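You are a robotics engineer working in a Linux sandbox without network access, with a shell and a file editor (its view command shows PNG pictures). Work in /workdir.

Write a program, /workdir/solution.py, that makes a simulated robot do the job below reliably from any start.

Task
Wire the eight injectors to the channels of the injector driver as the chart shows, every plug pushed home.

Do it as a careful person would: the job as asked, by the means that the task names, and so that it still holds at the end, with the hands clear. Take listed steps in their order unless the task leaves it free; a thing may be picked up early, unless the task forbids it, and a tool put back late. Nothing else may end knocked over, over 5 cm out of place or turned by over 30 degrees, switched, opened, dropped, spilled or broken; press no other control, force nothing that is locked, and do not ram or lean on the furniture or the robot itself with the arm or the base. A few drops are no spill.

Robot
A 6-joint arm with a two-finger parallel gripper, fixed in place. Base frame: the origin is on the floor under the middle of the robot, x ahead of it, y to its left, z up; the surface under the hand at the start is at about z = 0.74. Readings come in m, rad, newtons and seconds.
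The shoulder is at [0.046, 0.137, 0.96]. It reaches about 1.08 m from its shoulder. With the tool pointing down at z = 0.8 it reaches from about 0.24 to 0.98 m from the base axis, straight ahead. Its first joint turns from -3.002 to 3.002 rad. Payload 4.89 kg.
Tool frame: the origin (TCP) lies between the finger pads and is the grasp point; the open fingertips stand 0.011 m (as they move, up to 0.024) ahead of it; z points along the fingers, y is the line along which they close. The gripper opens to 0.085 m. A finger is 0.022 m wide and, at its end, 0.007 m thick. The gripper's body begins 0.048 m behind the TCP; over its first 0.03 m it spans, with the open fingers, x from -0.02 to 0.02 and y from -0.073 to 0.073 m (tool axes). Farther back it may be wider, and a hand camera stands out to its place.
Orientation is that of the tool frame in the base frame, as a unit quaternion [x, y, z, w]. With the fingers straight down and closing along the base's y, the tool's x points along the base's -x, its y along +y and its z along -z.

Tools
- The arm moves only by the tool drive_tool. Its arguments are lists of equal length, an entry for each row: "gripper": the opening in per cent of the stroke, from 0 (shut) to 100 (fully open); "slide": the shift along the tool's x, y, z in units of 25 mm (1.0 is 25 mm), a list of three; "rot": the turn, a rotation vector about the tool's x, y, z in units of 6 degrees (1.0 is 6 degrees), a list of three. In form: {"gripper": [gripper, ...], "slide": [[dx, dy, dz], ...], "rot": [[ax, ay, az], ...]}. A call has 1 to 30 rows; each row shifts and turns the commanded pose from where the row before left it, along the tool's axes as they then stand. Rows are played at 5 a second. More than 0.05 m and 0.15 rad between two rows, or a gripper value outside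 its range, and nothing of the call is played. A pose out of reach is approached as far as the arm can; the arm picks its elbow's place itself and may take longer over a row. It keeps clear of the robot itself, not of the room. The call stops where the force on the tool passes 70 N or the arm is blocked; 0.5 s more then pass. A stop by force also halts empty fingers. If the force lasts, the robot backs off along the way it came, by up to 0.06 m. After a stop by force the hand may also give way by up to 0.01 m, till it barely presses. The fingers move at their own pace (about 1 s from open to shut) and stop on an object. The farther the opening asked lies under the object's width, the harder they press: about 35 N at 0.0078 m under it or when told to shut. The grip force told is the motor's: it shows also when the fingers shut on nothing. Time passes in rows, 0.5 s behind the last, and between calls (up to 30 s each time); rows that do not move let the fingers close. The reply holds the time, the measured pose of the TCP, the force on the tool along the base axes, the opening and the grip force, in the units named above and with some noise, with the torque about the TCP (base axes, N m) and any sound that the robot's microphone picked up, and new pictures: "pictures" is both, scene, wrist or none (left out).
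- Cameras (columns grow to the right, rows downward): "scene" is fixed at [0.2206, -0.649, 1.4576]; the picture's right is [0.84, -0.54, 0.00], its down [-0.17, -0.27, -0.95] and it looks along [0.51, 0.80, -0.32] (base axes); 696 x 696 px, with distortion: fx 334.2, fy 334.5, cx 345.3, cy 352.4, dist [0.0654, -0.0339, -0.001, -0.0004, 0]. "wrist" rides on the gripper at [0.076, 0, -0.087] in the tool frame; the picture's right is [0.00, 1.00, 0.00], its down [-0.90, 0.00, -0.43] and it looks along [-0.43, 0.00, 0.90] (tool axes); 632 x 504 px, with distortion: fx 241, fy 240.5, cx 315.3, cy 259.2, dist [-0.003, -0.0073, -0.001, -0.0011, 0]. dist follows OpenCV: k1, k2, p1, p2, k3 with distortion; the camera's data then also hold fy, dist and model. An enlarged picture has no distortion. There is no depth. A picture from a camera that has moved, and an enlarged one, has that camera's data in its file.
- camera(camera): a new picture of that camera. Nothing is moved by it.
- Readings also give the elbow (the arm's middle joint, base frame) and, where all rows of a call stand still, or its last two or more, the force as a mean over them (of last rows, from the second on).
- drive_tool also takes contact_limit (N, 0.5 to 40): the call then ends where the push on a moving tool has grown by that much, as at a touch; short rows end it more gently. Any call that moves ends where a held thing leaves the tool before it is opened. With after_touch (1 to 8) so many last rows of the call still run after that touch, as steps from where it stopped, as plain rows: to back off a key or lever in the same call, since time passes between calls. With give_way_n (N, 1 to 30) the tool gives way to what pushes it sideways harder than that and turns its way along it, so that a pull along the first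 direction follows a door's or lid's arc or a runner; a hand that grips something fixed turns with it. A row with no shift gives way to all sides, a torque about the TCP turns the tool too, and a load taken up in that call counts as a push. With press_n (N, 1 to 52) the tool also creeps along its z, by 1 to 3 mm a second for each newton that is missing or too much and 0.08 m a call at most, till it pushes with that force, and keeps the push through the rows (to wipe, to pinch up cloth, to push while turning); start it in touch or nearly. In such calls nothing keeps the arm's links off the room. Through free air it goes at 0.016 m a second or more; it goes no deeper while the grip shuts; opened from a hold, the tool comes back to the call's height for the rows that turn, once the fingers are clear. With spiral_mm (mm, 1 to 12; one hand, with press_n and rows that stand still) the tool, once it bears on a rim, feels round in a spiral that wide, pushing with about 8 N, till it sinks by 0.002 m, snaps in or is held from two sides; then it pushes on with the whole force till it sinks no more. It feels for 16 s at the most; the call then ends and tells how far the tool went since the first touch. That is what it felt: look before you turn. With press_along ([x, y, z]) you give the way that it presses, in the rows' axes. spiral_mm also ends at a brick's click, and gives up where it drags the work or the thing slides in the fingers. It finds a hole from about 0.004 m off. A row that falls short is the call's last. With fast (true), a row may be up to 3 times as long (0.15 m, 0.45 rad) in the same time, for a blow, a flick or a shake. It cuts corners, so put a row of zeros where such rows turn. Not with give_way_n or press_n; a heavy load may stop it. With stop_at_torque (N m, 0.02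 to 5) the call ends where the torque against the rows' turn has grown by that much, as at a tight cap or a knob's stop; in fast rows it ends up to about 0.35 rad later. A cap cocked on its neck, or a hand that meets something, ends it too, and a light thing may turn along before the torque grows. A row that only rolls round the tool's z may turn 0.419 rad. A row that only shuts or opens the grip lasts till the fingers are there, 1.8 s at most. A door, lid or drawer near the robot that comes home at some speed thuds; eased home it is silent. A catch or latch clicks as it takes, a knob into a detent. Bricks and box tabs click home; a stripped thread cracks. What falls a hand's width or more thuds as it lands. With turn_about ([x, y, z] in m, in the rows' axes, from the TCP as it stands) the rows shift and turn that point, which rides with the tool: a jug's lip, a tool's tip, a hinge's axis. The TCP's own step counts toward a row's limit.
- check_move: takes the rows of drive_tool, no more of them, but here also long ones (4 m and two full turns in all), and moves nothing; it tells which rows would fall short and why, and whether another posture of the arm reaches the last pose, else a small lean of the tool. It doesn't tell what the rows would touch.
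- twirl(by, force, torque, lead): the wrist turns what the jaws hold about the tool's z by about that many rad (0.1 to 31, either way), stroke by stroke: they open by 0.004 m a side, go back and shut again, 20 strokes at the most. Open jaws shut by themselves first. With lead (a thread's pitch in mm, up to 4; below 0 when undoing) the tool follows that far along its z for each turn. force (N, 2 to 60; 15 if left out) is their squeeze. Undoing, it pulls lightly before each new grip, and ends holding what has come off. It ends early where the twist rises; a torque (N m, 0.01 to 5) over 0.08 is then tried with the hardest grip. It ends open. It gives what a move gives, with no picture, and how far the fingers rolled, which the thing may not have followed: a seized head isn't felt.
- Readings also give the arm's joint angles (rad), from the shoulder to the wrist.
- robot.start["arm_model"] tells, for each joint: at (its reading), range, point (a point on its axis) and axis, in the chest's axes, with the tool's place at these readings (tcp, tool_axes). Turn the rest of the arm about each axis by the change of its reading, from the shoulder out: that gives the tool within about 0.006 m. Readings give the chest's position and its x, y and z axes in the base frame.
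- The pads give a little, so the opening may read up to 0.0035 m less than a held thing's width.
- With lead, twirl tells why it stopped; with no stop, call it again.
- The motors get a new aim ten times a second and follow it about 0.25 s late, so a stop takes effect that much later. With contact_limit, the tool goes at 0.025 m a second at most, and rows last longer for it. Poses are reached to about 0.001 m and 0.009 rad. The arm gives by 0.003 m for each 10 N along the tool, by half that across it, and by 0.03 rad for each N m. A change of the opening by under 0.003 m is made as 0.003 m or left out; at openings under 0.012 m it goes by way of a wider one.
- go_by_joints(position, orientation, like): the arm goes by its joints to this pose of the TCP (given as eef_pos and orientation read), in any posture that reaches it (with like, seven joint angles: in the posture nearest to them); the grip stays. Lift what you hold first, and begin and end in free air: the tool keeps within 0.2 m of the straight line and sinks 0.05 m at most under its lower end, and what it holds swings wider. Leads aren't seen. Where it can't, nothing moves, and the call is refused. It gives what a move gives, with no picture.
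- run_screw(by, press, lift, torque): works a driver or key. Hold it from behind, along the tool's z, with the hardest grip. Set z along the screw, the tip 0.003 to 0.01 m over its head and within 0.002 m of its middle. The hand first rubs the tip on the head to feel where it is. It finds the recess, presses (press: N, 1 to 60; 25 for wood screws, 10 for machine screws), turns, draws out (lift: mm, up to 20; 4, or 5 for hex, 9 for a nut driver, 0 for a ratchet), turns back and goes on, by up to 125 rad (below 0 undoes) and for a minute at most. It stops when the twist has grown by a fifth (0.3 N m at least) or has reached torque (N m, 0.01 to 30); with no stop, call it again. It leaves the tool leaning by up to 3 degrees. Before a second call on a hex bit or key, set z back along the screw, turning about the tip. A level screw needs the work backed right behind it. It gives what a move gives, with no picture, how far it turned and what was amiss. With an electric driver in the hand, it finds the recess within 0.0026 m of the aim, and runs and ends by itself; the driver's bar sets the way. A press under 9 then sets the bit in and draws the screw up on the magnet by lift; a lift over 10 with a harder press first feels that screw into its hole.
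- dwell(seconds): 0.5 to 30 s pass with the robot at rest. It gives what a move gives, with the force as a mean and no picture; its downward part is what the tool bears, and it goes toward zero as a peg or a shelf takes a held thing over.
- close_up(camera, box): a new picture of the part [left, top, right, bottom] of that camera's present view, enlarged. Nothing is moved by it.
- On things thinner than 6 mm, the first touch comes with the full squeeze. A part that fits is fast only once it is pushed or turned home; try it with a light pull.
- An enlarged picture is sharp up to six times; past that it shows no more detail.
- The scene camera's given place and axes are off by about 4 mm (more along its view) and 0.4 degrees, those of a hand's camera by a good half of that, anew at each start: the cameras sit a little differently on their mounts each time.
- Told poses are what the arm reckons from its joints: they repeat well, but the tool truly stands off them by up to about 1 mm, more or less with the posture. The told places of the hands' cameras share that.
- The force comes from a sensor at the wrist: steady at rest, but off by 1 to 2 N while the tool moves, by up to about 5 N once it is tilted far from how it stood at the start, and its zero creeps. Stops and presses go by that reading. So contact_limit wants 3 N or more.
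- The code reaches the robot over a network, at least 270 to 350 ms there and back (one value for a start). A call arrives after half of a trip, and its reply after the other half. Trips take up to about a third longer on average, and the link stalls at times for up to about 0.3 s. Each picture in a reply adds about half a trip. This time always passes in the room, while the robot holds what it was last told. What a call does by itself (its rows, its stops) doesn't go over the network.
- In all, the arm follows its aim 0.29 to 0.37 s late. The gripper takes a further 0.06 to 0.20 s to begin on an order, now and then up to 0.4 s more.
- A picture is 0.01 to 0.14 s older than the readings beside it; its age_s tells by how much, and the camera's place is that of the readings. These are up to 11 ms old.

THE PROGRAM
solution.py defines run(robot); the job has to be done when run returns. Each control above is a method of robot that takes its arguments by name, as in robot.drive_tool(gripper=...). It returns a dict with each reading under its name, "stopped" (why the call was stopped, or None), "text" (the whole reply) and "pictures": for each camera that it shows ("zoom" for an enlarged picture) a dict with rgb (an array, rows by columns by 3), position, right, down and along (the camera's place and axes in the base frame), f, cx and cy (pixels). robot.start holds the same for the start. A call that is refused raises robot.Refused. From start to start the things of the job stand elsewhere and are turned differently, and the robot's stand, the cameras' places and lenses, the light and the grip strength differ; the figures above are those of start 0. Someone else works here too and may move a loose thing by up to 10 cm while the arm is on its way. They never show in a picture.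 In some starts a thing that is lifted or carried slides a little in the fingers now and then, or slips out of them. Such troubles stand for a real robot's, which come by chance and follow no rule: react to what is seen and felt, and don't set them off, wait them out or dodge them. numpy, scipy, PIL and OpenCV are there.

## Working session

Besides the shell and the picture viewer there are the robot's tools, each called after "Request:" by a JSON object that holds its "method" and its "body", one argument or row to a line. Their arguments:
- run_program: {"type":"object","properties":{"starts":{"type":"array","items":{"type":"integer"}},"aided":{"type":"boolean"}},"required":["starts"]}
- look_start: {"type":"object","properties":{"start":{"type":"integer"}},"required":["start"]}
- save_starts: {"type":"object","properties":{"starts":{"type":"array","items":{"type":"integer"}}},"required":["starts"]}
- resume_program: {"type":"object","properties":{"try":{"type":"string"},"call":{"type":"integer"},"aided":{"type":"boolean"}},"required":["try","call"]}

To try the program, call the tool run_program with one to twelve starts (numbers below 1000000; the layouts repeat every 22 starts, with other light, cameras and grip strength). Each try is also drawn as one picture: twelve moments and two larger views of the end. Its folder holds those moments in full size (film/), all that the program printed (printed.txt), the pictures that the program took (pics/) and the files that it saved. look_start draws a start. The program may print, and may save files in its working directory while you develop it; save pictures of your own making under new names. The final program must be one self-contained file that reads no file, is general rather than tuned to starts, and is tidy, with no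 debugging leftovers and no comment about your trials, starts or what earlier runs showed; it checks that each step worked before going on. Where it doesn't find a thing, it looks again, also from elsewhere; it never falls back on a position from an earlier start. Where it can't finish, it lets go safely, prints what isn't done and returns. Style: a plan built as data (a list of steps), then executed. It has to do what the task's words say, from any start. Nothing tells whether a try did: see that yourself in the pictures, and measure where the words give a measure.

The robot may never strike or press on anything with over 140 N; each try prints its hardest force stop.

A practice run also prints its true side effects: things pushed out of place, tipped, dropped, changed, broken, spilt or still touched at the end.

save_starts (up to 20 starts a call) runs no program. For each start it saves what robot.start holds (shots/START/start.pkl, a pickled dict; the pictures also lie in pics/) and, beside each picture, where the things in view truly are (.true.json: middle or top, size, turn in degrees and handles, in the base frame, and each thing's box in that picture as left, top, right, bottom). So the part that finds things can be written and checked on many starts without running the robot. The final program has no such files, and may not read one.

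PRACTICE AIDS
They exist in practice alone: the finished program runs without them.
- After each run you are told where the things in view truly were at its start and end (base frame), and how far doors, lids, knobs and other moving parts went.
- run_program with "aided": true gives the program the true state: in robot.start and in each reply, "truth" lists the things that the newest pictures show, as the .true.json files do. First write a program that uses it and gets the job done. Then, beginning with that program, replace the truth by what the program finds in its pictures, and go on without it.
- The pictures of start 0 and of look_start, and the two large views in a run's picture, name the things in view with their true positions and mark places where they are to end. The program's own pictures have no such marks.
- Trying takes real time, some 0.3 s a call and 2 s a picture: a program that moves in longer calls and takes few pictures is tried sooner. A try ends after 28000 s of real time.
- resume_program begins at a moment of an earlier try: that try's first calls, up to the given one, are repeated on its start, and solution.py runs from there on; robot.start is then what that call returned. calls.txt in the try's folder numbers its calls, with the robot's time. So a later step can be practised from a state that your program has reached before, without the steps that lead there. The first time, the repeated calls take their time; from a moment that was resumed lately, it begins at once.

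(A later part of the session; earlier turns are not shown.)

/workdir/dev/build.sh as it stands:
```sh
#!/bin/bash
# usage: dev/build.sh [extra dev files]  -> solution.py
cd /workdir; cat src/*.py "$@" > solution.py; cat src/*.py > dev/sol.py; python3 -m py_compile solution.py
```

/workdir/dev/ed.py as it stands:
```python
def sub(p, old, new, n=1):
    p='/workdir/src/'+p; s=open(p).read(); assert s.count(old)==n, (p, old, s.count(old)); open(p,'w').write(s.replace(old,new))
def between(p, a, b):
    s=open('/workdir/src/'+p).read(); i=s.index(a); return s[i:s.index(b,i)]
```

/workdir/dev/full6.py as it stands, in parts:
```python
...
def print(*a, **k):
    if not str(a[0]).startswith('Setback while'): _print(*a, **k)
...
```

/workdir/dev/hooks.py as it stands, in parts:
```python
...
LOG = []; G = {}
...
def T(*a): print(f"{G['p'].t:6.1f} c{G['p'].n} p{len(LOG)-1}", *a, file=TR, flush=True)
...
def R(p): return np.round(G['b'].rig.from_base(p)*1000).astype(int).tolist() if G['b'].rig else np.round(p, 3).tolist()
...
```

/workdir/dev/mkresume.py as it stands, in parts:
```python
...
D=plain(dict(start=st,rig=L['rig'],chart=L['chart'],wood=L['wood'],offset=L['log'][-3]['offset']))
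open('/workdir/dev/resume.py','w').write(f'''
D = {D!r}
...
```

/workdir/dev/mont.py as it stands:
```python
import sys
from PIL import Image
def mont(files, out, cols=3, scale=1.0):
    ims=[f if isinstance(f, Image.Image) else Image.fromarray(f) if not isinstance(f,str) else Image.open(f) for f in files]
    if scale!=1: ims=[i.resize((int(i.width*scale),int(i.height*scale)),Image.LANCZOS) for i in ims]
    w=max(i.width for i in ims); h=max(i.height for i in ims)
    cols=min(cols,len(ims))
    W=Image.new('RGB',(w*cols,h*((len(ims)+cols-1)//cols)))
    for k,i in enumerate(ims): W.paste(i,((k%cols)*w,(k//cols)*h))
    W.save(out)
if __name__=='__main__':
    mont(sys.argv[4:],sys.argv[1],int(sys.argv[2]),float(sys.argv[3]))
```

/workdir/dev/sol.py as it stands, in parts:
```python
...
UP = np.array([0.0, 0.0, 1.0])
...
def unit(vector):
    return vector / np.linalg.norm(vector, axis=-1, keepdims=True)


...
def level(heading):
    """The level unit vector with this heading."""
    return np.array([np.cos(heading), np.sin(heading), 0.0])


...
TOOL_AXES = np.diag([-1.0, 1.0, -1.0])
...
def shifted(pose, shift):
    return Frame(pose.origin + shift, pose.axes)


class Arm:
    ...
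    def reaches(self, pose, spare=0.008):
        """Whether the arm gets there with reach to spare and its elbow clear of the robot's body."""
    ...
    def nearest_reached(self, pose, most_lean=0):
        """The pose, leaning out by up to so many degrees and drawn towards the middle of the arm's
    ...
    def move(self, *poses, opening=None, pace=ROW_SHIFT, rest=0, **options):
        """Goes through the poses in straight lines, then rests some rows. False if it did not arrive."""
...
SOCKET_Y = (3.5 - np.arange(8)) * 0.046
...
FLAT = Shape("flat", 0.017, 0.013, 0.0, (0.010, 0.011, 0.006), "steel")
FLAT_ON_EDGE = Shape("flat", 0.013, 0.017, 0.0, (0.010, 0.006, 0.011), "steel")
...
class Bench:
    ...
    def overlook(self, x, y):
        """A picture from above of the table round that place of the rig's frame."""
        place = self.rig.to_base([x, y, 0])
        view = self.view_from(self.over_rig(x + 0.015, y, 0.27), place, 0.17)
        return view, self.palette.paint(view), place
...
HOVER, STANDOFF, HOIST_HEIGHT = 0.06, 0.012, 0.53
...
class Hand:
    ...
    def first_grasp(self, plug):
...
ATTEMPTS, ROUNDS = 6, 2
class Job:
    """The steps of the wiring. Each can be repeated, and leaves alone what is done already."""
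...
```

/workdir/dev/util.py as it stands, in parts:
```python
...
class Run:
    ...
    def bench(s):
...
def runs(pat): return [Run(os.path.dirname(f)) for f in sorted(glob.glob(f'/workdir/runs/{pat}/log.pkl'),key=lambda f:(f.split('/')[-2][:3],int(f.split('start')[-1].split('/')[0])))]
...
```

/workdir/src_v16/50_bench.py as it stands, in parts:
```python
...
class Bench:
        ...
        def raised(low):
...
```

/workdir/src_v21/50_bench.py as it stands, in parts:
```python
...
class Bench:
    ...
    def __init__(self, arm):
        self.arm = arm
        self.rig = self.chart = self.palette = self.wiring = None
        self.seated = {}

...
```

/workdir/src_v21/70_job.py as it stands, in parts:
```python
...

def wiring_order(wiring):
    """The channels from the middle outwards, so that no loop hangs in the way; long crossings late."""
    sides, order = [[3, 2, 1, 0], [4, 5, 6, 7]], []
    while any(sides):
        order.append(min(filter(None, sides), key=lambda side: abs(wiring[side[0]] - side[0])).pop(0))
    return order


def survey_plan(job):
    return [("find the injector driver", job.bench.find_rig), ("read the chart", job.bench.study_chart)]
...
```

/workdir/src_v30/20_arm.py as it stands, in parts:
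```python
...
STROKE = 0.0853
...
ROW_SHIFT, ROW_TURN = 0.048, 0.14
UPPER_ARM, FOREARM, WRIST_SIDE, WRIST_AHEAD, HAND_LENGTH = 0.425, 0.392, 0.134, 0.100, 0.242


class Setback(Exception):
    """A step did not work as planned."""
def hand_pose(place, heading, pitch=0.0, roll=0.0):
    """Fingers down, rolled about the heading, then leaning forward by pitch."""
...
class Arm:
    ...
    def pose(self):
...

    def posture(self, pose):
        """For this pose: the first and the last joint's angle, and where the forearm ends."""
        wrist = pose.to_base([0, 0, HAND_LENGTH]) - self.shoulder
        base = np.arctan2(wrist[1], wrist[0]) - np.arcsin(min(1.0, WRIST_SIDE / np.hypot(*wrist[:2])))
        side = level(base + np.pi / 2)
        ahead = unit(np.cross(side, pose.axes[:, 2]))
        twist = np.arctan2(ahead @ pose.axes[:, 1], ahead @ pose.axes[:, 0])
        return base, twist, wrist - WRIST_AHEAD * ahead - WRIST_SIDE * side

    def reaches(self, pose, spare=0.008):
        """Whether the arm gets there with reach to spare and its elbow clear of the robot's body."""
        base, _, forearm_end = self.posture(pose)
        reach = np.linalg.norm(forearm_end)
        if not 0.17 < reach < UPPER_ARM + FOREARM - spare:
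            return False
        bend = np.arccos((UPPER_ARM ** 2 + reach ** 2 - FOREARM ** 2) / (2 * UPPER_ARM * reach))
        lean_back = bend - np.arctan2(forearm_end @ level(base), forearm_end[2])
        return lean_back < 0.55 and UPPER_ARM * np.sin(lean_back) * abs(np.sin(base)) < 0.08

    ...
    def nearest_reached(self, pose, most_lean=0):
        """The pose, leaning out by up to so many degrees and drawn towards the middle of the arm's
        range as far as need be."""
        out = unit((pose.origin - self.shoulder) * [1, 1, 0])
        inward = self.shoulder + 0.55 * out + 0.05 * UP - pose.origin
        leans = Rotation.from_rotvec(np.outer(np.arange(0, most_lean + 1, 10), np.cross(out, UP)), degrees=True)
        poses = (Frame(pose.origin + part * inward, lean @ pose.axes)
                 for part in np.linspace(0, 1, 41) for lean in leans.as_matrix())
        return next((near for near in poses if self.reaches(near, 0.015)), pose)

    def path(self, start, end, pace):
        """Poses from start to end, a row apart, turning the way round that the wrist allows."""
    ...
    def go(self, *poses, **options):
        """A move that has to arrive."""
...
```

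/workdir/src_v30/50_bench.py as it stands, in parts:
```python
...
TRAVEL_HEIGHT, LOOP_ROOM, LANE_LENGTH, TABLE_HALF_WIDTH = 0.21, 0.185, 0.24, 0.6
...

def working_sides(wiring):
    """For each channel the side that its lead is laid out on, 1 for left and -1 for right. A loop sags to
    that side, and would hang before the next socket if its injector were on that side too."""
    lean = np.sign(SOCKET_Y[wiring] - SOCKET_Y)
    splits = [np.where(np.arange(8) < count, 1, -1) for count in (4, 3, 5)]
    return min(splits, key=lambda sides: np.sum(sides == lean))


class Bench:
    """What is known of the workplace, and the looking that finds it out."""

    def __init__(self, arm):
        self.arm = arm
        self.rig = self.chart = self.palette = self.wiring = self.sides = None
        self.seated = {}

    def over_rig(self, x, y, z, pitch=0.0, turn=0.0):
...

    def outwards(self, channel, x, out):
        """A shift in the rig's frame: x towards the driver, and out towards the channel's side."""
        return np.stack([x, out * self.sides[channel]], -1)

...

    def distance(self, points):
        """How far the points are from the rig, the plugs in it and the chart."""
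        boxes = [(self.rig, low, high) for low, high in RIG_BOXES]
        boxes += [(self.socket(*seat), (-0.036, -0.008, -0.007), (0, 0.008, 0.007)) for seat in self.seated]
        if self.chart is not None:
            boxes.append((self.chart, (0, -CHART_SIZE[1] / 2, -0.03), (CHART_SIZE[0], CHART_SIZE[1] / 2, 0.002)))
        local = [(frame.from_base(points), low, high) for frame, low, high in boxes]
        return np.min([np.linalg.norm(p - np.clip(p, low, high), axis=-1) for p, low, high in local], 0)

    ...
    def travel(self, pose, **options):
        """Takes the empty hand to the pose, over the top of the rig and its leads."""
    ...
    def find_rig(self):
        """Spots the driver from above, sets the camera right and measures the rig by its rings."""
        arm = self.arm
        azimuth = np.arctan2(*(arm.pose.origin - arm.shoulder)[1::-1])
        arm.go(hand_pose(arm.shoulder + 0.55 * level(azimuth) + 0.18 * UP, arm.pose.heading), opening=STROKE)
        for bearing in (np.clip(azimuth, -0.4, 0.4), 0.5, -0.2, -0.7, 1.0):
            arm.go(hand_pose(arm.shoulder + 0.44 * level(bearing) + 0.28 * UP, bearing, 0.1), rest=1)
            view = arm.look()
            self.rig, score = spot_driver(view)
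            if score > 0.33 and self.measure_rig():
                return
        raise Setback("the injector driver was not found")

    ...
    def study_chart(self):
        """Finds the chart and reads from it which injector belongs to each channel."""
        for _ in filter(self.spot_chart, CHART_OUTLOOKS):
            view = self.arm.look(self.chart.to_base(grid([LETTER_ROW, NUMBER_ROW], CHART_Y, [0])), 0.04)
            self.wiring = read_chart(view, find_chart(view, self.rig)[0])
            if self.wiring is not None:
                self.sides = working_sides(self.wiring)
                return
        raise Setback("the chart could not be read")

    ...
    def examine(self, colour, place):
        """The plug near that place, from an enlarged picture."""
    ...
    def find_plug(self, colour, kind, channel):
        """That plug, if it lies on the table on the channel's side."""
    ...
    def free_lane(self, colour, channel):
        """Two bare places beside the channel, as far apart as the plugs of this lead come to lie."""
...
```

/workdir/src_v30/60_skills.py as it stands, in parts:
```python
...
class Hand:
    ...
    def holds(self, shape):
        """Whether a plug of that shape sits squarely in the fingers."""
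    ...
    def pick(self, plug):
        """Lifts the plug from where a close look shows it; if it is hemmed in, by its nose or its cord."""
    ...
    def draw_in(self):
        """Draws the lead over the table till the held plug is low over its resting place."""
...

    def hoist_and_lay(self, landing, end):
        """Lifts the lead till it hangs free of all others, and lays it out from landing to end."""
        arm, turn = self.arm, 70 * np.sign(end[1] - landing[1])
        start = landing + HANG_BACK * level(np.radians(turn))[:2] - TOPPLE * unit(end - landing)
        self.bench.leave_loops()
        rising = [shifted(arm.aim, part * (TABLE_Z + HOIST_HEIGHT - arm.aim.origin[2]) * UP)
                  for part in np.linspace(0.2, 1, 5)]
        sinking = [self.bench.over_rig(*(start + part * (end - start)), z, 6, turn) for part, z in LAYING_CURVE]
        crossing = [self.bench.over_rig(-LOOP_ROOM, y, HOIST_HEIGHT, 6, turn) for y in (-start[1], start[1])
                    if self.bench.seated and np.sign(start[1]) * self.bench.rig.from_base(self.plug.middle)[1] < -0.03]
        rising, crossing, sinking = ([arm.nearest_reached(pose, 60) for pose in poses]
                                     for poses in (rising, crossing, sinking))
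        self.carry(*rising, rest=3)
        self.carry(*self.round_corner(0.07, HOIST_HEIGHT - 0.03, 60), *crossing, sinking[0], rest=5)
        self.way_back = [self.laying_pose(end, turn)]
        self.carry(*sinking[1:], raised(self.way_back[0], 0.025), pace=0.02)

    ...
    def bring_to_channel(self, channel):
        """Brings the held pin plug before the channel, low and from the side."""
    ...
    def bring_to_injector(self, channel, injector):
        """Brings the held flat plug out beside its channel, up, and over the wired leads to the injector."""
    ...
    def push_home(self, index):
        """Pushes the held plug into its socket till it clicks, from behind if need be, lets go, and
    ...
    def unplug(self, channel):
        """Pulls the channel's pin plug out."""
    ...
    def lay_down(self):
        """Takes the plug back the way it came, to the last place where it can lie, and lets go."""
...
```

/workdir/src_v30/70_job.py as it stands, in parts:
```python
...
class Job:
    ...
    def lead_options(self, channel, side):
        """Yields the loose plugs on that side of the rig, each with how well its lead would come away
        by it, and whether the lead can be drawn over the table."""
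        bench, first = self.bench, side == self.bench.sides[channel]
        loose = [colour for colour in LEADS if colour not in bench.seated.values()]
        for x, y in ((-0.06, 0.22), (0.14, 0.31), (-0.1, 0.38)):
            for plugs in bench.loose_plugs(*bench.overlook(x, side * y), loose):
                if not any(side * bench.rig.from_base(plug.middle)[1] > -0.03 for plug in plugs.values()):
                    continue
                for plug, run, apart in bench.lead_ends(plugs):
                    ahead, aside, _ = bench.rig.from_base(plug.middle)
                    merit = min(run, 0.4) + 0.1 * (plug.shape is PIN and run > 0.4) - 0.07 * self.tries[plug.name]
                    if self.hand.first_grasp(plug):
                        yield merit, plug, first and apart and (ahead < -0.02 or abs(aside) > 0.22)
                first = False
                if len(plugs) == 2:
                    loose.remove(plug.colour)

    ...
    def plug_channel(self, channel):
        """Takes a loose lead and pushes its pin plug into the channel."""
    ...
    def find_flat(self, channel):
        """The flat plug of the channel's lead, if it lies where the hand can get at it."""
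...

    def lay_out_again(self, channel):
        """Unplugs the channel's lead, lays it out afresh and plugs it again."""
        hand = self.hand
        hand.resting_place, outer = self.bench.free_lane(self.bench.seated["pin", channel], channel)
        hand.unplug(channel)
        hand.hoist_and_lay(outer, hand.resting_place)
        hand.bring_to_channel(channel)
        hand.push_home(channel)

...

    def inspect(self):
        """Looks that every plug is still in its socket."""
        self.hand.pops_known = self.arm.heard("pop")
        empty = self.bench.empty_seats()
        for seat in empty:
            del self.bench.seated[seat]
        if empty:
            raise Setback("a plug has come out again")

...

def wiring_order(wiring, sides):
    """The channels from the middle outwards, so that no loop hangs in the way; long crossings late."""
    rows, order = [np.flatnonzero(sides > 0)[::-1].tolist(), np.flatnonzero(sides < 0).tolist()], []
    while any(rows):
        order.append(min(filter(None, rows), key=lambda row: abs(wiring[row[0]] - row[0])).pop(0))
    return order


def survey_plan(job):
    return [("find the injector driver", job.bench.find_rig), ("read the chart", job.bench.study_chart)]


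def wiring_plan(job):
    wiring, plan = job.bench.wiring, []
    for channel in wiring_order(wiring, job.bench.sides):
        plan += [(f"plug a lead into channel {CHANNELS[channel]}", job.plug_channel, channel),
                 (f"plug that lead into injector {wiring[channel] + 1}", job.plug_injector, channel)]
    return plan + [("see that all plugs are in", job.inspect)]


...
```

View /workdir/pics/a.png

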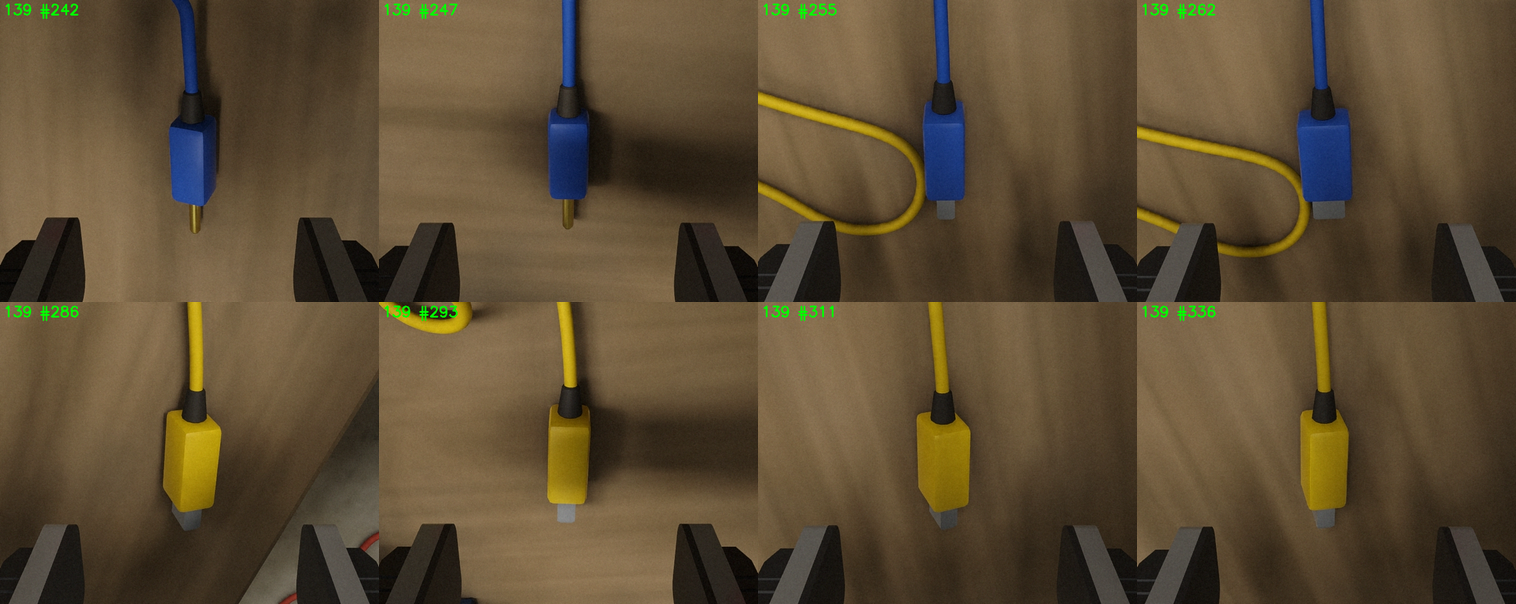

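```bash
cd /workdir; cat dev/mkresume.py; cat dev/resume.py | cut -c1-200 | tail -30; cat > /tmp/e1.py <<'E'
import sys; sys.path.insert(0,'/workdir/dev')
from ed import *
# ---- scheme L
sub('50_bench.py', between('50_bench.py','def working_sides','class Bench'), '''def side_of(channel):
    """The side that the channel's lead is laid out on: 1 for left and -1 for right."""
    return np.sign(SOCKET_Y[channel])


def outwards(channel, x, out):
    """A shift in the rig's frame: x towards the driver, and out towards the channel's side."""
    return np.stack([x, out * side_of(channel)], -1)


def beside(channel, x, out):
    return outwards(channel, x, out) + [0, SOCKET_Y[channel]]


''')
sub('50_bench.py', between('50_bench.py','    def outwards(self','    def distance'), '')
sub('50_bench.py', 'self.wiring = self.sides = None', 'self.wiring = None')
sub('50_bench.py', '                self.sides = working_sides(self.wiring)\n', '')
import re
for f in ('50_bench.py','60_skills.py','70_job.py'):
    p='/workdir/src/'+f; s=open(p).read()
    s=re.sub(r'(?:self\.bench|self|bench)\.(outwards|beside)\(', r'\1(', s)
    s=s.replace('self.bench.sides[channel]','side_of(channel)')
    open(p,'w').write(s)
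sub('70_job.py', between('70_job.py','def wiring_order','def survey_plan'), '''def wiring_order(wiring):
    """The channels from the middle outwards, so that no loop hangs in the way; long crossings late."""
    rows, order = [[3, 2, 1, 0], [4, 5, 6, 7]], []
    while any(rows):
        order.append(min(filter(None, rows), key=lambda row: abs(wiring[row[0]] - row[0])).pop(0))
    return order


''')
sub('70_job.py', 'wiring_order(wiring, job.bench.sides)', 'wiring_order(wiring)')
# ---- reach
sub('20_arm.py', '''        """Whether the arm gets there with reach to spare and its elbow clear of the robot's body."""
        base, _, forearm_end = self.posture(pose)
        reach = np.linalg.norm(forearm_end)
        if not 0.17 < reach < UPPER_ARM + FOREARM - spare:
            return False
''', '''        """Whether the arm gets there with reach to spare, its elbow and wrist clear of the robot's body."""
        base, _, forearm_end = self.posture(pose)
        reach = np.linalg.norm(forearm_end)
        rightmost = BASE_RANGE[0] + 3.5 * max(0.0, forearm_end[2] - 0.46)
        if not (0.17 < reach < UPPER_ARM + FOREARM - spare and rightmost + spare < base < BASE_RANGE[1]):
            return False
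''')
sub('20_arm.py', '0.134, 0.100, 0.242\n', '0.134, 0.100, 0.242\nBASE_RANGE = (-1.89, 2.1)\n')
sub('20_arm.py', '''        out = unit((pose.origin - self.shoulder) * [1, 1, 0])
        inward = self.shoulder + 0.55 * out + 0.05 * UP - pose.origin
''', '''        out = level(np.clip(self.bearing(pose), -1.2, 1.6))
        inward = self.shoulder + 0.55 * out + 0.05 * UP - pose.origin
''')
sub('20_arm.py', '''    def posture(self, pose):''', '''    def bearing(self, pose):
        """The direction in which the pose lies from the shoulder."""
        return np.arctan2(*(pose.origin - self.shoulder)[1::-1])

    def posture(self, pose):''')
sub('50_bench.py', '''        azimuth = np.arctan2(*(arm.pose.origin - arm.shoulder)[1::-1])
        arm.go(hand_pose(arm.shoulder + 0.55 * level(azimuth) + 0.18 * UP, arm.pose.heading), opening=STROKE)
        for bearing in (np.clip(azimuth, -0.4, 0.4), 0.5, -0.2, -0.7, 1.0):''', '''        first = arm.bearing(arm.pose)
        arm.go(hand_pose(arm.shoulder + 0.55 * level(first) + 0.18 * UP, arm.pose.heading), opening=STROKE)
        for bearing in (np.clip(first, -0.4, 0.4), 0.5, -0.2, -0.7, 1.0):''')
# ---- crosswise lay
sub('60_skills.py', '''    def hoist_and_lay(self, landing, end):
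        """Lifts the lead till it hangs free of all others, and lays it out from landing to end."""
        arm, turn = self.arm, 70 * np.sign(end[1] - landing[1])
''', '''    def hoist_and_lay(self, landing, end, crosswise=False):
        """Lifts the lead till it hangs free of all others, and lays it out from landing to end. If the
        held plug is kept crosswise to that line, the other one lands rolled by a quarter turn."""
        arm, turn = self.arm, 0 if crosswise else 70 * np.sign(end[1] - landing[1])
''')
sub('70_job.py', between('70_job.py','    def lay_out_again','    def inspect'), '''    def lay_out_again(self, channel, roll):
        """Unplugs the channel's lead and lays it out afresh, if asked rolled by a quarter turn."""
        hand = self.hand
        hand.resting_place, outer = self.bench.free_lane(self.bench.seated["pin", channel], channel)
        hand.unplug(channel)
        hand.hoist_and_lay(outer, hand.resting_place, crosswise=roll)
        if roll:
            hand.lay_down()
        else:
            hand.bring_to_channel(channel)
            hand.push_home(channel)

    def plug_injector(self, channel):
        """Pushes the flat plug of the channel's lead into the injector that the chart gives. One that
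        keeps standing on its edge is held so by the twist of its cord: then the whole lead is rolled."""
        hand, injector = self.hand, self.bench.wiring[channel]
        for _ in range(4):
            self.plug_channel(channel)
            if ("flat", injector) in self.bench.seated:
                return
            self.tries["flat", channel] += 1
            roll = self.tries["flat", channel] % 4 == 0
            plug = None if roll else self.find_flat(channel)
            if plug is None:
                self.lay_out_again(channel, roll)
                continue
            hand.resting_place, _ = self.bench.free_lane(plug.colour, channel)
            hand.pick(plug)
            if hand.holds(FLAT):
                hand.bring_to_injector(channel, injector)
                return hand.push_home(injector)
            hand.draw_in()
            hand.lay_down()
        raise Setback("the flat plug does not come to lie flat within reach")

''')
E
python3 /tmp/e1.py; dev/build.sh; grep -n "sides\|outwards\|beside(" src/*.py | cut -c1-170
```

```text
# usage: mkresume.py 019_15 CALL "seated-dict-literal" "statements"  -> dev/resume.py (append after full5.py)
import sys, pickle, base64, json, glob, numpy as np
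from PIL import Image
name=sys.argv[1].replace('_','_start'); call=int(sys.argv[2]); k=name.split('start')[1]
L=pickle.load(open(f'/workdir/runs/{name}/log.pkl','rb')); st=pickle.load(open(f'/workdir/shots/{k}/start.pkl','rb'))
def plain(v):
    if isinstance(v,dict): return {a:plain(b) for a,b in v.items() if a not in('rgb','truth','text')}
    if isinstance(v,(list,tuple)): return [plain(b) for b in v]
    return v.tolist() if hasattr(v,'tolist') else v
D=plain(dict(start=st,rig=L['rig'],chart=L['chart'],wood=L['wood'],offset=L['log'][-3]['offset']))
open('/workdir/dev/resume.py','w').write(f'''
D = {D!r}
def _run(robot):
    now = robot.start; robot.start = D['start']; robot.start['pictures']['wrist']['rgb'] = np.zeros((504, 632, 3))
    job = Job(robot); G['job'] = job; arm, b, hand = job.arm, job.bench, job.hand
    arm.reading = now; arm.aim = arm.pose; arm.opening = arm.width; arm.camera_offset = np.array(D['offset'])
    b.rig, b.chart, b.palette = Frame(*D['rig']), Frame(*D['chart']), Palette(np.array(D['wood'])); b.wiring = [0, 1, 6, 2, 3, 4, 5, 7]; b.sides = working_sides(b.wiring)
    for c, colour in {sys.argv[3]}.items():
        b.seated['pin', CHANNELS.index(c[0])] = colour
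        if len(c) == 1: b.seated['flat', b.wiring[CHANNELS.index(c)]] = colour
    {sys.argv[4]}
''')

D = {'start': {'stopped': None, 't': 0.0, 'eef_pos': [0.542, -0.3458, 1.0658], 'orientation': [0.0, 1.0, 0.0, 0.0], 'force': [0.0, 0.0, 0.0], 'ft_torque': [0.0, 0.0, 0.0], 'width': 0.0853, 'grip_force
def _run(robot):
    now = robot.start; robot.start = D['start']; robot.start['pictures']['wrist']['rgb'] = np.zeros((504, 632, 3))
    job = Job(robot); G['job'] = job; arm, b, hand = job.arm, job.bench, job.hand
    arm.reading = now; arm.aim = arm.pose; arm.opening = arm.width; arm.camera_offset = np.array(D['offset'])
    b.rig, b.chart, b.palette = Frame(*D['rig']), Frame(*D['chart']), Palette(np.array(D['wood'])); b.wiring = [0, 1, 6, 2, 3, 4, 5, 7]; b.sides = working_sides(b.wiring)
    for c, colour in dict(D='white',E='orange',F='purple',G='black').items():
        b.seated['pin', CHANNELS.index(c[0])] = colour
        if len(c) == 1: b.seated['flat', b.wiring[CHANNELS.index(c)]] = colour
    experiment(job)
src/40_plugs.py:150:    across it, and those along its sides."""
src/40_plugs.py:157:    sides = []
src/40_plugs.py:159:        sides += [[[rear + 0.0005, s * 0.0042, bottom], [rear + 0.0005, s * (side - MM), bottom]],
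src/40_plugs.py:164:    return [along_line(line, 0.4 * MM) for line in ends] + [boot_end], [along_line(line, 0.4 * MM) for line in sides]
src/40_plugs.py:169:    ends, sides = plug_outline(shape)
src/40_plugs.py:170:    points, directions = stacked(ends + sides)
src/40_plugs.py:171:    weights = np.concatenate([np.full(len(edge), len(edge) ** -0.5) for edge, _ in ends + sides])
src/50_bench.py:17:def outwards(channel, x, out):
src/50_bench.py:22:def beside(channel, x, out):
src/50_bench.py:23:    return outwards(channel, x, out) + [0, SOCKET_Y[channel]]
src/50_bench.py:197:            for plugs in self.loose_plugs(*self.overlook(*beside(channel, x, out)), [colour]):
src/50_bench.py:204:        view = self.view_from(self.over_rig(*beside(channel, -0.075, 0.19), 0.27), None)
src/50_bench.py:209:            shifts, patch = (outwards(channel, *grid(*(np.arange(low, high + MM, step) for low, high in box)).T)
src/50_bench.py:215:        inner = barest(beside(channel, -0.09, 0.08), ((-0.05, 0.01), (0, 0.08)), ((-0.032, 0.06), (-0.04, 0.04)))
src/50_bench.py:216:        outer = [0, inner[1]] + outwards(channel, -0.1, LANE_LENGTH)
src/60_skills.py:47:        return self.arm.nearest_reached(self.bench.over_rig(*beside(channel, -0.06, 0.14), 0.067, 6))
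src/60_skills.py:289:        shifts = [bench.rig.axes @ [*outwards(channel, x, out), up] for x, out, up in WIPING_CURVE]
src/70_job.py:55:            hand.hoist_and_lay(hand.resting_place + outwards(channel, -0.02, 0.02), outer)
src/70_job.py:177:    """The channels from the middle outwards, so that no loop hangs in the way; long crossings late."""
```

```bash
cd /workdir; ls shots; sed -i 's/; b.sides = working_sides(b.wiring)//' dev/mkresume.py; grep -n "STEP\|grip .* pin plug True" runs/030_start139/trace.txt | cut -c1-100 | head -40; sed -n 680,686p runs/030_start139/calls.txt
```

```text
0
1
10
11
114
12
123
13
14
142
15
16
17
18
19
2
20
21
3
4
5
6
7
8
9
1:   0.0 c0 p-1 STEP find_rig
6:  10.6 c7 p2 STEP study_chart
8:  14.7 c10 p4 STEP plug_channel D
15:  35.3 c22 p10   grip white pin plug True [-173, -209, 30] 80 12.9
18:  42.7 c27 p11 STEP plug_channel D
25:  62.8 c39 p17   grip orange pin plug True [-78, -178, 29] 112 13.3
36:  84.1 c51 p19 STEP plug_injector D
55: 128.7 c76 p28 STEP plug_channel E
84: 168.9 c113 p57   grip black pin plug True [154, -263, 29] 95 12.9
97: 203.9 c127 p59 STEP plug_injector E
119: 268.9 c155 p68 STEP plug_channel F
139: 303.1 c184 p89   grip purple pin plug True [63, -309, 29] 107 13.3
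152: 337.4 c198 p91 STEP plug_injector F
172: 397.0 c224 p100 STEP plug_channel G
204: 489.9 c274 p127   grip white pin plug True [-101, -186, 29] 45 12.9
215: 509.9 c286 p129 STEP plug_injector G
235: 570.6 c312 p138 STEP plug_channel H
246: 604.7 c334 p151   grip red pin plug True [-126, 225, 30] -80 12.9
249: 611.8 c339 p152 STEP plug_channel H
273: 666.2 c377 p178   grip green pin plug True [149, 312, 30] -99 12.9
286: 714.4 c393 p180 STEP plug_injector H
305: 779.4 c418 p188 STEP plug_channel C
318: 809.0 c440 p202   grip red pin plug True [-128, 223, 29] -79 13.3
329: 829.0 c452 p204 STEP plug_injector C
349: 885.7 c478 p213 STEP plug_channel B
363: 923.8 c504 p226 STEP plug_channel B
388:1021.9 c550 p242   grip blue pin plug True [-76, 161, 30] -88 14.8
397:1057.8 c568 p247   grip blue pin plug True [-85, 188, 29] 5 12.9
408:1076.5 c580 p249 STEP plug_injector B
423:1137.2 c609 p256 STEP plug_injector B
441:1187.4 c633 p264 STEP plug_channel A
463:1269.5 c671 p277   grip yellow pin plug True [-107, 258, 29] -69 13.3
474:1289.7 c683 p279 STEP plug_injector A
513:1445.0 c760 p301   grip yellow pin plug True [-22, 161, 48] 0 12.9
530:1493.8 c777 p304 STEP plug_injector A
546:1556.7 c807 p312 STEP plug_injector A
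573:1666.2 c863 p327   grip yellow pin plug True [-21, 161, 48] 0 12.9
603:1774.7 c910 p337 STEP plug_injector A
629:1869.2 c957 p352   grip yellow pin plug True [-21, 161, 48] 0 13.3
659:1977.5 c1004 p362 STEP plug_injector A
680 1286.2 s drive_tool
681 1288.4 s drive_tool
682 1289.7 s drive_tool
683 1290.0 s close_up
684 1302.6 s drive_tool
685 1304.3 s drive_tool
686 1304.6 s close_up
```

Request:
{"method": "save_starts", "body": {
  "starts": [139]
}}

```text
shots/139: start.pkl, pics/000_scene.true.json, pics/000_wrist.true.json
```

```bash
cd /workdir; python3 dev/mkresume.py 030_139 683 "dict(D='orange',E='black',F='purple',G='white',H='green',C='red',B='blue',Ap='yellow')" "job.tries['flat', 0] = 3; job.execute([('a', job.plug_injector, 0), ('w', job.withdraw)]); job.report()"; dev/build.sh dev/hooks.py dev/full5.py dev/resume.py
```

```text
(no output)
```

Request:
{"method": "resume_program", "body": {
  "try": "030_start139",
  "call": 683,
  "aided": true
}}

```text
start 139: the program ran to its end; ended at 1508 s after 86 calls; force stops 0; side effects: none; picture: runs/036_start139/film.png
truly, at the start (base frame, m): red injector lead middle [0.283, 0.34, 0.743]; red pin plug middle [0.363, 0.259, 0.746], turned -125.0 degrees; red flat plug middle [0.384, 0.295, 0.746], turned -125.0 degrees; blue injector lead middle [0.347, 0.515, 0.744]; blue pin plug middle [0.375, 0.402, 0.746], turned -158.0 degrees; blue flat plug middle [0.392, 0.42, 0.747], turned -167.0 degrees; yellow injector lead middle [0.399, 0.517, 0.744]; yellow pin plug middle [0.465, 0.425, 0.746], turned -135.0 degrees; yellow flat plug middle [0.492, 0.457, 0.746], turned -134.0 degrees; green injector lead middle [0.448, 0.617, 0.743]; green pin plug middle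 [0.494, 0.514, 0.746], turned -145.0 degrees; green flat plug middle [0.527, 0.54, 0.746], turned -145.0 degrees; white injector lead middle [0.708, -0.145, 0.743]; white pin plug middle [0.625, -0.067, 0.746], turned 36.0 degrees; white flat plug middle [0.661, -0.044, 0.746], turned 36.0 degrees; orange injector lead middle [0.779, -0.005, 0.743]
truly, at the end (base frame, m): red injector lead middle [0.587, 0.137, 0.837]; red pin plug middle [0.547, 0.235, 0.77], turned -45.0 degrees; red flat plug middle [0.739, 0.166, 0.886], turned -45.0 degrees; blue injector lead middle [0.48, 0.268, 0.823]; blue pin plug middle [0.515, 0.267, 0.77], turned -45.0 degrees; blue flat plug middle [0.576, 0.329, 0.886], turned -45.0 degrees; yellow injector lead middle [0.428, 0.308, 0.813]; yellow pin plug middle [0.482, 0.3, 0.77], turned -45.0 degrees; yellow flat plug middle [0.544, 0.361, 0.886], turned -45.0 degrees; green injector lead middle [0.705, 0.048, 0.804]; green pin plug middle [0.71, 0.072, 0.77], turned -45.0 degrees; green flat plug middle [0.771, 0.134, 0.886], turned -45.0 degrees; white injector lead middle [0.636, 0.076, 0.843]; white pin plug middle [0.677, 0.105, 0.77], turned -45.0 degrees; white flat plug middle [0.707, 0.198, 0.886], turned -45.0 degrees; orange injector lead middle [0.524, 0.189, 0.85]
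All eight injectors are wired as the chart shows.
snaps; 2; pops; 1; thuds; 0
```

```bash
cd /workdir; grep -v "adv\|0\.[01][0-9]* *\(TILT.*\)\?$" runs/036_start139/trace.txt | cut -c1-150; cd dev; python3 - <<'E'
from util import *
r=runs('036_start139')[0]; print(len(r.log))
E
```

```text
   0.0 c0 p-1 STEP plug_injector A
1303.2 c1 p-1    mv climb [-40, 300, 210] 1 F [0.2, -0.2, -1.2] w 21.8 
1304.8 c3 p0  lane [[-90.0, 241.0], [-100.0, 481.0]]
1307.3 c4 p0    mv draw_out [-60, 301, 68] 0 F [1.3, 0.4, -0.8] w 22.2 
1318.2 c7 p0   grip yellow pin plug True [-21, 161, 48] 0 12.9
1321.5 c8 p0    mv draw_out [-49, 161, 48] 0 F [1.8, 0.6, 0.4] w 12.9 heard: pop 
1322.7 c9 p0    mv unplug [-60, 161, 66] 0 F [1.3, 0.1, -0.9] w 12.9 
1335.1 c10 p0    mv climb [-60, 300, 210] 0 F [1.0, -0.4, -2.2] w 12.9 
1339.7 c11 p0    mv hoist_and_lay [-60, 299, 529] 0 F [0.2, -0.2, -1.4] w 12.9 
1343.3 c12 p0    mv hoist_and_lay [-41, 515, 440] 0 F [0.7, 0.2, -1.0] w 12.9 
1349.9 c13 p0    mv hoist_and_lay [-93, 242, 59] 0 F [0.8, -0.2, -0.4] w 12.9 
1358.7 c15 p0    mv lay_down [-94, 242, 59] 0 F [0.9, 0.4, -0.5] w 12.9 
1360.7 c16 p0    mv lay_down [-91, 242, 34] 0 F [0.6, -0.5, -0.4] w 12.9 
1373.0 c19 p0    mv climb [-94, 300, 210] 0 F [0.3, -0.7, -0.8] w 30.8 
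1374.8 c22 p2   saw yellow pin plug  [-79, 237, 6] -20 0.9 
1382.9 c30 p8   saw yellow pin plug  [-80, 237, 6] -21 0.91 
1382.9 c31 p9   saw yellow flat plug EDGE [-78, 515, 8] 62 0.89 
1382.9 c32 p10   trace yellow [inf inf] touches
1382.9 c32 p10  chose yellow pin plug hoist
1386.8 c34 p11  lane [[-90.0, 241.0], [-100.0, 481.0]]
1389.7 c36 p12   saw yellow pin plug  [-79, 237, 6] -20 0.92 
1396.9 c39 p12   grip yellow pin plug True [-84, 239, 29] -20 13.3
1407.6 c41 p12    mv climb [-88, 300, 210] -20 F [1.7, -0.1, -1.2] w 12.9 
1412.2 c42 p12    mv hoist_and_lay [-87, 301, 530] -20 F [0.7, -0.5, -1.4] w 12.9 
1415.7 c43 p12    mv hoist_and_lay [-81, 460, 440] -70 F [1.1, -0.3, -1.3] w 13.3 
1422.2 c44 p12    mv hoist_and_lay [-92, 244, 59] -70 F [1.1, -1.2, -1.1] w 12.9 
1425.4 c45 p12    mv bring_to_channel [-49, 161, 52] 0 F [0.4, 0.8, -1.4] w 13.3 
1425.4 c46 p13   socket pin [ 0.2 -1.8 -0.5] 0.7
1425.4 c46 p13   held pin [ 18.1   0.  -25. ] tip [ 0.5 -0.5  1. ] [-0.5  0.1 -2. ] 0.7
1443.0 c56 p14   gap pin 0.2
1456.0 c57 p14    mv climb [-40, 300, 210] 0 F [1.5, -1.1, -1.0] w 21.8 
1457.7 c60 p16   saw yellow flat plug  [-96, 399, 6] 62 0.91 
1462.1 c65 p20  lane [[-90.0, 241.0], [-100.0, 481.0]]
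1466.1 c67 p21   saw yellow flat plug  [-93, 399, 6] 62 0.79 
1473.0 c70 p21   grip yellow flat plug True [-96, 394, 29] 62 16.8
1474.4 c71 p21    mv bring_to_injector [-98, 391, 64] 62 F [0.4, -0.4, -1.9] w 16.8 
1485.1 c72 p21    mv climb [-60, 301, 210] 0 F [0.6, -0.2, -1.6] w 17.2 
1487.9 c73 p21    mv bring_to_injector [48, 161, 168] 0 F [0.5, -0.1, -0.8] w 17.2 
1487.9 c74 p22   socket flat [-0.6 -1.9  0. ] 0.68
1487.9 c74 p22   held flat [ 18.2   0.  -24.7] tip [-1.2  0.1  0. ] [0.1 1.6 0.8] 0.68
1502.4 c82 p23 STEP withdraw
1504.3 c83 p23    mv withdraw [64, 160, 267] 0 F [0.4, 0.6, -1.5] w 26.1 
26
```

```bash
cd /workdir; cat > /tmp/e2.py <<'E'
import sys; sys.path.insert(0,'/workdir/dev')
from ed import *
sub('50_bench.py', '''        outer = [0, inner[1]] + outwards(channel, -0.1, LANE_LENGTH)
''', '''        outer = outwards(channel, -0.1, min(abs(inner[1]) + LANE_LENGTH, TABLE_HALF_WIDTH - 0.11))
''')
E
python3 /tmp/e2.py; cat > dev/exp_roll.py <<'E'

def rolls(job, c):
    job.plug_channel(c); colour = job.bench.seated['pin', c]
    job.bench.find_plug0 = job.bench.find_plug
    def look(tag):
        p = job.bench.find_plug(job.bench.seated['pin', c], 'flat', c)
        if p is None: OUT.append(tag + ' none'); return
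        job.bench.travel(raised(job.hand.first_grasp(p), HOVER), opening=0.05, rest=1); p = job.bench.examine(p.colour, p.middle)
        OUT.append(f"{tag} {p.colour} {'EDGE' if p.shape is FLAT_ON_EDGE else 'flat'} {p.score:.2f} p{len(LOG)-1}")
    look('first')
    for k in range(4):
        job.lay_out_again(c, True); job.plug_channel(c); look('rolled')
OUT = []
def wiring_plan(job): return [('a', lambda c: rolls(job, c), 3 if int(job.bench.rig.origin[0]*1e4) % 2 else 4)]
ROUNDS = 1; ATTEMPTS = 2
Job.report = lambda self: print(*OUT, sep='; ')
E
dev/build.sh dev/hooks.py dev/full5.py dev/exp_roll.py
```

```text
(no output)
```

Request:
{"method": "run_program", "body": {
  "starts": [1,3,6,9],
  "aided": true
}}

```text
start 1: the program ran to its end; ended at 510 s after 251 calls; force stops 0; side effects: none; picture: runs/037_start1/film.png
truly, at the start (base frame, m): red injector lead middle [0.274, 0.429, 0.743]; red pin plug middle [0.331, 0.331, 0.746], turned -139.0 degrees; red flat plug middle [0.361, 0.361, 0.746], turned -139.0 degrees; blue injector lead middle [0.255, 0.585, 0.743]; blue pin plug middle [0.338, 0.507, 0.746], turned -123.0 degrees; blue flat plug middle [0.358, 0.544, 0.746], turned -123.0 degrees; yellow injector lead middle [0.324, 0.681, 0.744]; yellow pin plug middle [0.379, 0.58, 0.746], turned -142.0 degrees; yellow flat plug middle [0.408, 0.611, 0.746], turned -141.0 degrees; green injector lead middle [0.374, 0.708, 0.744]; green pin plug middle [0.457, 0.633, 0.746], turned -124.0 degrees; green flat plug middle [0.477, 0.665, 0.746], turned -122.0 degrees; white injector lead middle [0.673, 0.021, 0.743]; white pin plug middle [0.595, 0.104, 0.746], turned 33.0 degrees; white flat plug middle [0.632, 0.124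, 0.746], turned 33.0 degrees; orange injector lead middle [0.767, 0.059, 0.743]
truly, at the end (base frame, m): red injector lead middle [0.376, 0.321, 0.751]; red pin plug middle [0.509, 0.344, 0.77], turned -45.0 degrees; red flat plug middle [0.333, 0.465, 0.746], turned 2.0 degrees; blue injector lead middle [0.255, 0.585, 0.743]; blue pin plug middle [0.338, 0.507, 0.746], turned -123.0 degrees; blue flat plug middle [0.358, 0.544, 0.746], turned -123.0 degrees; yellow injector lead middle [0.324, 0.681, 0.744]; yellow pin plug middle [0.379, 0.58, 0.746], turned -142.0 degrees; yellow flat plug middle [0.408, 0.611, 0.746], turned -141.0 degrees; green injector lead middle [0.374, 0.708, 0.744]; green pin plug middle [0.457, 0.633, 0.746], turned -124.0 degrees; green flat plug middle [0.477, 0.665, 0.746], turned -122.0 degrees; white injector lead middle [0.673, 0.021, 0.743]; white pin plug middle [0.595, 0.104, 0.746], turned 33.0 degrees; white flat plug middle [0.632, 0.124, 0.746], turned 33.0 degrees; orange injector lead middle [0.767, 0.059, 0.743]
first red flat 0.85 p21; rolled red flat 0.86 p36; rolled red flat 0.86 p51; rolled red flat 0.85 p66; rolled red flat 0.86 p82
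snaps; 5; pops; 4; thuds; 0

start 3: the program ran to its end; ended at 594 s after 271 calls; force stops 0; side effects: none; picture: runs/037_start3/film.png
truly, at the start (base frame, m): red injector lead middle [0.366, 0.379, 0.744]; red pin plug middle [0.449, 0.298, 0.746], turned -103.0 degrees; red flat plug middle [0.455, 0.34, 0.746], turned -103.0 degrees; blue injector lead middle [0.28, 0.456, 0.743]; blue pin plug middle [0.342, 0.36, 0.746], turned -137.0 degrees; blue flat plug middle [0.37, 0.391, 0.746], turned -137.0 degrees; yellow injector lead middle [0.389, 0.623, 0.743]; yellow pin plug middle [0.432, 0.518, 0.746], turned -147.0 degrees; yellow flat plug middle [0.466, 0.544, 0.746], turned -147.0 degrees; green injector lead middle [0.482, 0.71, 0.743]; green pin plug middle [0.498, 0.598, 0.746], turned -161.0 degrees; green flat plug middle [0.537, 0.614, 0.746], turned -161.0 degrees; white injector lead middle [0.686, -0.046, 0.743]; white pin plug middle [0.617, 0.045, 0.746], turned 26.0 degrees; white flat plug middle [0.656, 0.061, 0.746], turned 26.0 degrees; orange injector lead middle [0.835, -0.052, 0.743]
truly, at the end (base frame, m): red injector lead middle [0.321, 0.284, 0.744]; red pin plug middle [0.475, 0.285, 0.748], turned -50.0 degrees; red flat plug middle [0.253, 0.419, 0.746], turned 33.0 degrees; blue injector lead middle [0.438, 0.254, 0.749]; blue pin plug middle [0.58, 0.273, 0.77], turned -45.0 degrees; blue flat plug middle [0.375, 0.399, 0.746], turned 9.0 degrees; yellow injector lead middle [0.389, 0.623, 0.743]; yellow pin plug middle [0.432, 0.518, 0.746], turned -147.0 degrees; yellow flat plug middle [0.466, 0.544, 0.746], turned -147.0 degrees; green injector lead middle [0.482, 0.71, 0.743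]; green pin plug middle [0.498, 0.598, 0.746], turned -161.0 degrees; green flat plug middle [0.537, 0.614, 0.746], turned -161.0 degrees; white injector lead middle [0.686, -0.046, 0.743]; white pin plug middle [0.617, 0.045, 0.746], turned 26.0 degrees; white flat plug middle [0.656, 0.061, 0.746], turned 26.0 degrees; orange injector lead middle [0.835, -0.052, 0.743]
first red flat 0.79 p23; rolled red flat 0.78 p38; rolled red flat 0.79 p58; rolled blue flat 0.91 p73; rolled blue flat 0.88 p88
snaps; 5; pops; 4; thuds; 0

start 6: the program ran to its end; ended at 548 s after 265 calls; force stops 0; side effects: none; picture: runs/037_start6/film.png
truly, at the start (base frame, m): red injector lead middle [0.226, 0.431, 0.743]; red pin plug middle [0.335, 0.399, 0.746], turned -96.0 degrees; red flat plug middle [0.336, 0.441, 0.746], turned -96.0 degrees; blue injector lead middle [0.272, 0.666, 0.743]; blue pin plug middle [0.339, 0.574, 0.746], turned -133.0 degrees; blue flat plug middle [0.366, 0.607, 0.746], turned -133.0 degrees; yellow injector lead middle [0.359, 0.7, 0.743]; yellow pin plug middle [0.426, 0.608, 0.746], turned -133.0 degrees; yellow flat plug middle [0.453, 0.641, 0.746], turned -133.0 degrees; green injector lead middle [0.413, 0.795, 0.743]; green pin plug middle [0.476, 0.701, 0.746], turned -135.0 degrees; green flat plug middle [0.504, 0.732, 0.746], turned -135.0 degrees; white injector lead middle [0.693, 0.16, 0.743]; white pin plug middle [0.604, 0.213, 0.746], turned 67.0 degrees; white flat plug middle [0.623, 0.25, 0.746], turned 66.0 degrees; orange injector lead middle [0.795, 0.15, 0.743]
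truly, at the end (base frame, m): red injector lead middle [0.226, 0.431, 0.743]; red pin plug middle [0.335, 0.399, 0.746], turned -96.0 degrees; red flat plug middle [0.336, 0.441, 0.746], turned -96.0 degrees; blue injector lead middle [0.272, 0.666, 0.743]; blue pin plug middle [0.339, 0.574, 0.746], turned -133.0 degrees; blue flat plug middle [0.366, 0.607, 0.746], turned -133.0 degrees; yellow injector lead middle [0.359, 0.7, 0.743]; yellow pin plug middle [0.426, 0.608, 0.746], turned -133.0 degrees; yellow flat plug middle [0.453, 0.641, 0.746], turned -133.0 degrees; green injector lead middle [0.413, 0.795, 0.743]; green pin plug middle [0.476, 0.701, 0.746], turned -135.0 degrees; green flat plug middle [0.504, 0.732, 0.746], turned -135.0 degrees; white injector lead middle [0.564, 0.194, 0.75]; white pin plug middle [0.577, 0.346, 0.77], turned -45.0 degrees; white flat plug middle [0.702, 0.095, 0.746], turned -97.0 degrees; orange injector lead middle [0.596, 0.027, 0.74]
first orange flat 0.91 p21; rolled white flat 0.93 p39; rolled white flat 0.93 p57; rolled white flat 0.93 p76; rolled white flat 0.93 p95
snaps; 5; pops; 4; thuds; 0

start 9: the program ran to its end; ended at 585 s after 287 calls; force stops 0; side effects: none; picture: runs/037_start9/film.png
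truly, at the start (base frame, m): red injector lead middle [0.428, 0.502, 0.743]; red pin plug middle [0.477, 0.4, 0.746], turned -144.0 degrees; red flat plug middle [0.509, 0.427, 0.746], turned -144.0 degrees; blue injector lead middle [0.45, 0.568, 0.743]; blue pin plug middle [0.514, 0.475, 0.746], turned -135.0 degrees; blue flat plug middle [0.542, 0.506, 0.746], turned -135.0 degrees; yellow injector lead middle [0.492, 0.63, 0.743]; yellow pin plug middle [0.563, 0.541, 0.746], turned -130.0 degrees; yellow flat plug middle [0.588, 0.575, 0.746], turned -130.0 degrees; green injector lead middle [0.541, 0.691, 0.743]; green pin plug middle [0.612, 0.602, 0.746], turned -131.0 degrees; green flat plug middle [0.637, 0.636, 0.746], turned -131.0 degrees; white injector lead middle [0.837, -0.026, 0.743]; white pin plug middle [0.787, 0.076, 0.746], turned 15.0 degrees; white flat plug middle [0.828, 0.084, 0.746], turned 15.0 degrees; orange injector lead middle [0.975, 0.021, 0.743]
truly, at the end (base frame, m): red injector lead middle [0.428, 0.502, 0.743]; red pin plug middle [0.477, 0.4, 0.746], turned -144.0 degrees; red flat plug middle [0.509, 0.427, 0.746], turned -144.0 degrees; blue injector lead middle [0.45, 0.568, 0.743]; blue pin plug middle [0.514, 0.475, 0.746], turned -135.0 degrees; blue flat plug middle [0.542, 0.506, 0.746], turned -135.0 degrees; yellow injector lead middle [0.492, 0.63, 0.743]; yellow pin plug middle [0.563, 0.541, 0.746], turned -130.0 degrees; yellow flat plug middle [0.588, 0.575, 0.746], turned -130.0 degrees; green injector lead middle [0.541, 0.691, 0.743]; green pin plug middle [0.612, 0.602, 0.746], turned -131.0 degrees; green flat plug middle [0.637, 0.636, 0.746], turned -131.0 degrees; white injector lead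 middle [0.676, 0.202, 0.746]; white pin plug middle [0.771, 0.183, 0.748], turned 103.0 degrees; white flat plug middle [0.687, 0.092, 0.747], turned -4.0 degrees; orange injector lead middle [0.694, 0.123, 0.749]
first white flat 0.94 p18; rolled white flat 0.93 p32; rolled white flat 0.93 p57; rolled orange flat 0.92 p79; rolled orange flat 0.92 p94
snaps; 5; pops; 4; thuds; 0
```

```bash
cd /workdir; cat > dev/exp_short.py <<'E'

def experiment(job):
    arm, b, hand = job.arm, job.bench, job.hand
    def say(): T(arm.reading['text'].replace('\n', ' | ')[180:700])
    T(arm.reaches(arm.pose), R(arm.nearest_reached(arm.pose).origin))
    try: b.overlook(-0.06, -0.22)
    except Setback as e: T(e); say()
    T(R(arm.pose.origin))
    if arm.hitch:
        arm.move(arm.nearest_reached(arm.pose)); say()
    if arm.hitch:
        p = arm.nearest_reached(shifted(arm.pose, [0.1, 0, 0]))
        r = arm.robot.go_by_joints(position=p.origin.tolist(), orientation=Rotation.from_matrix(p.axes @ TOOL_AXES).as_quat().tolist(), like=list(arm.reading['joint angles'])); T(r['text'][:600])
E
python3 dev/mkresume.py 030_142 266 "dict(D='white',E='orange',F='purple',G='black')" "experiment(job)"; dev/build.sh dev/hooks.py dev/full5.py dev/exp_short.py dev/resume.py
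```

```text
(no output)
```

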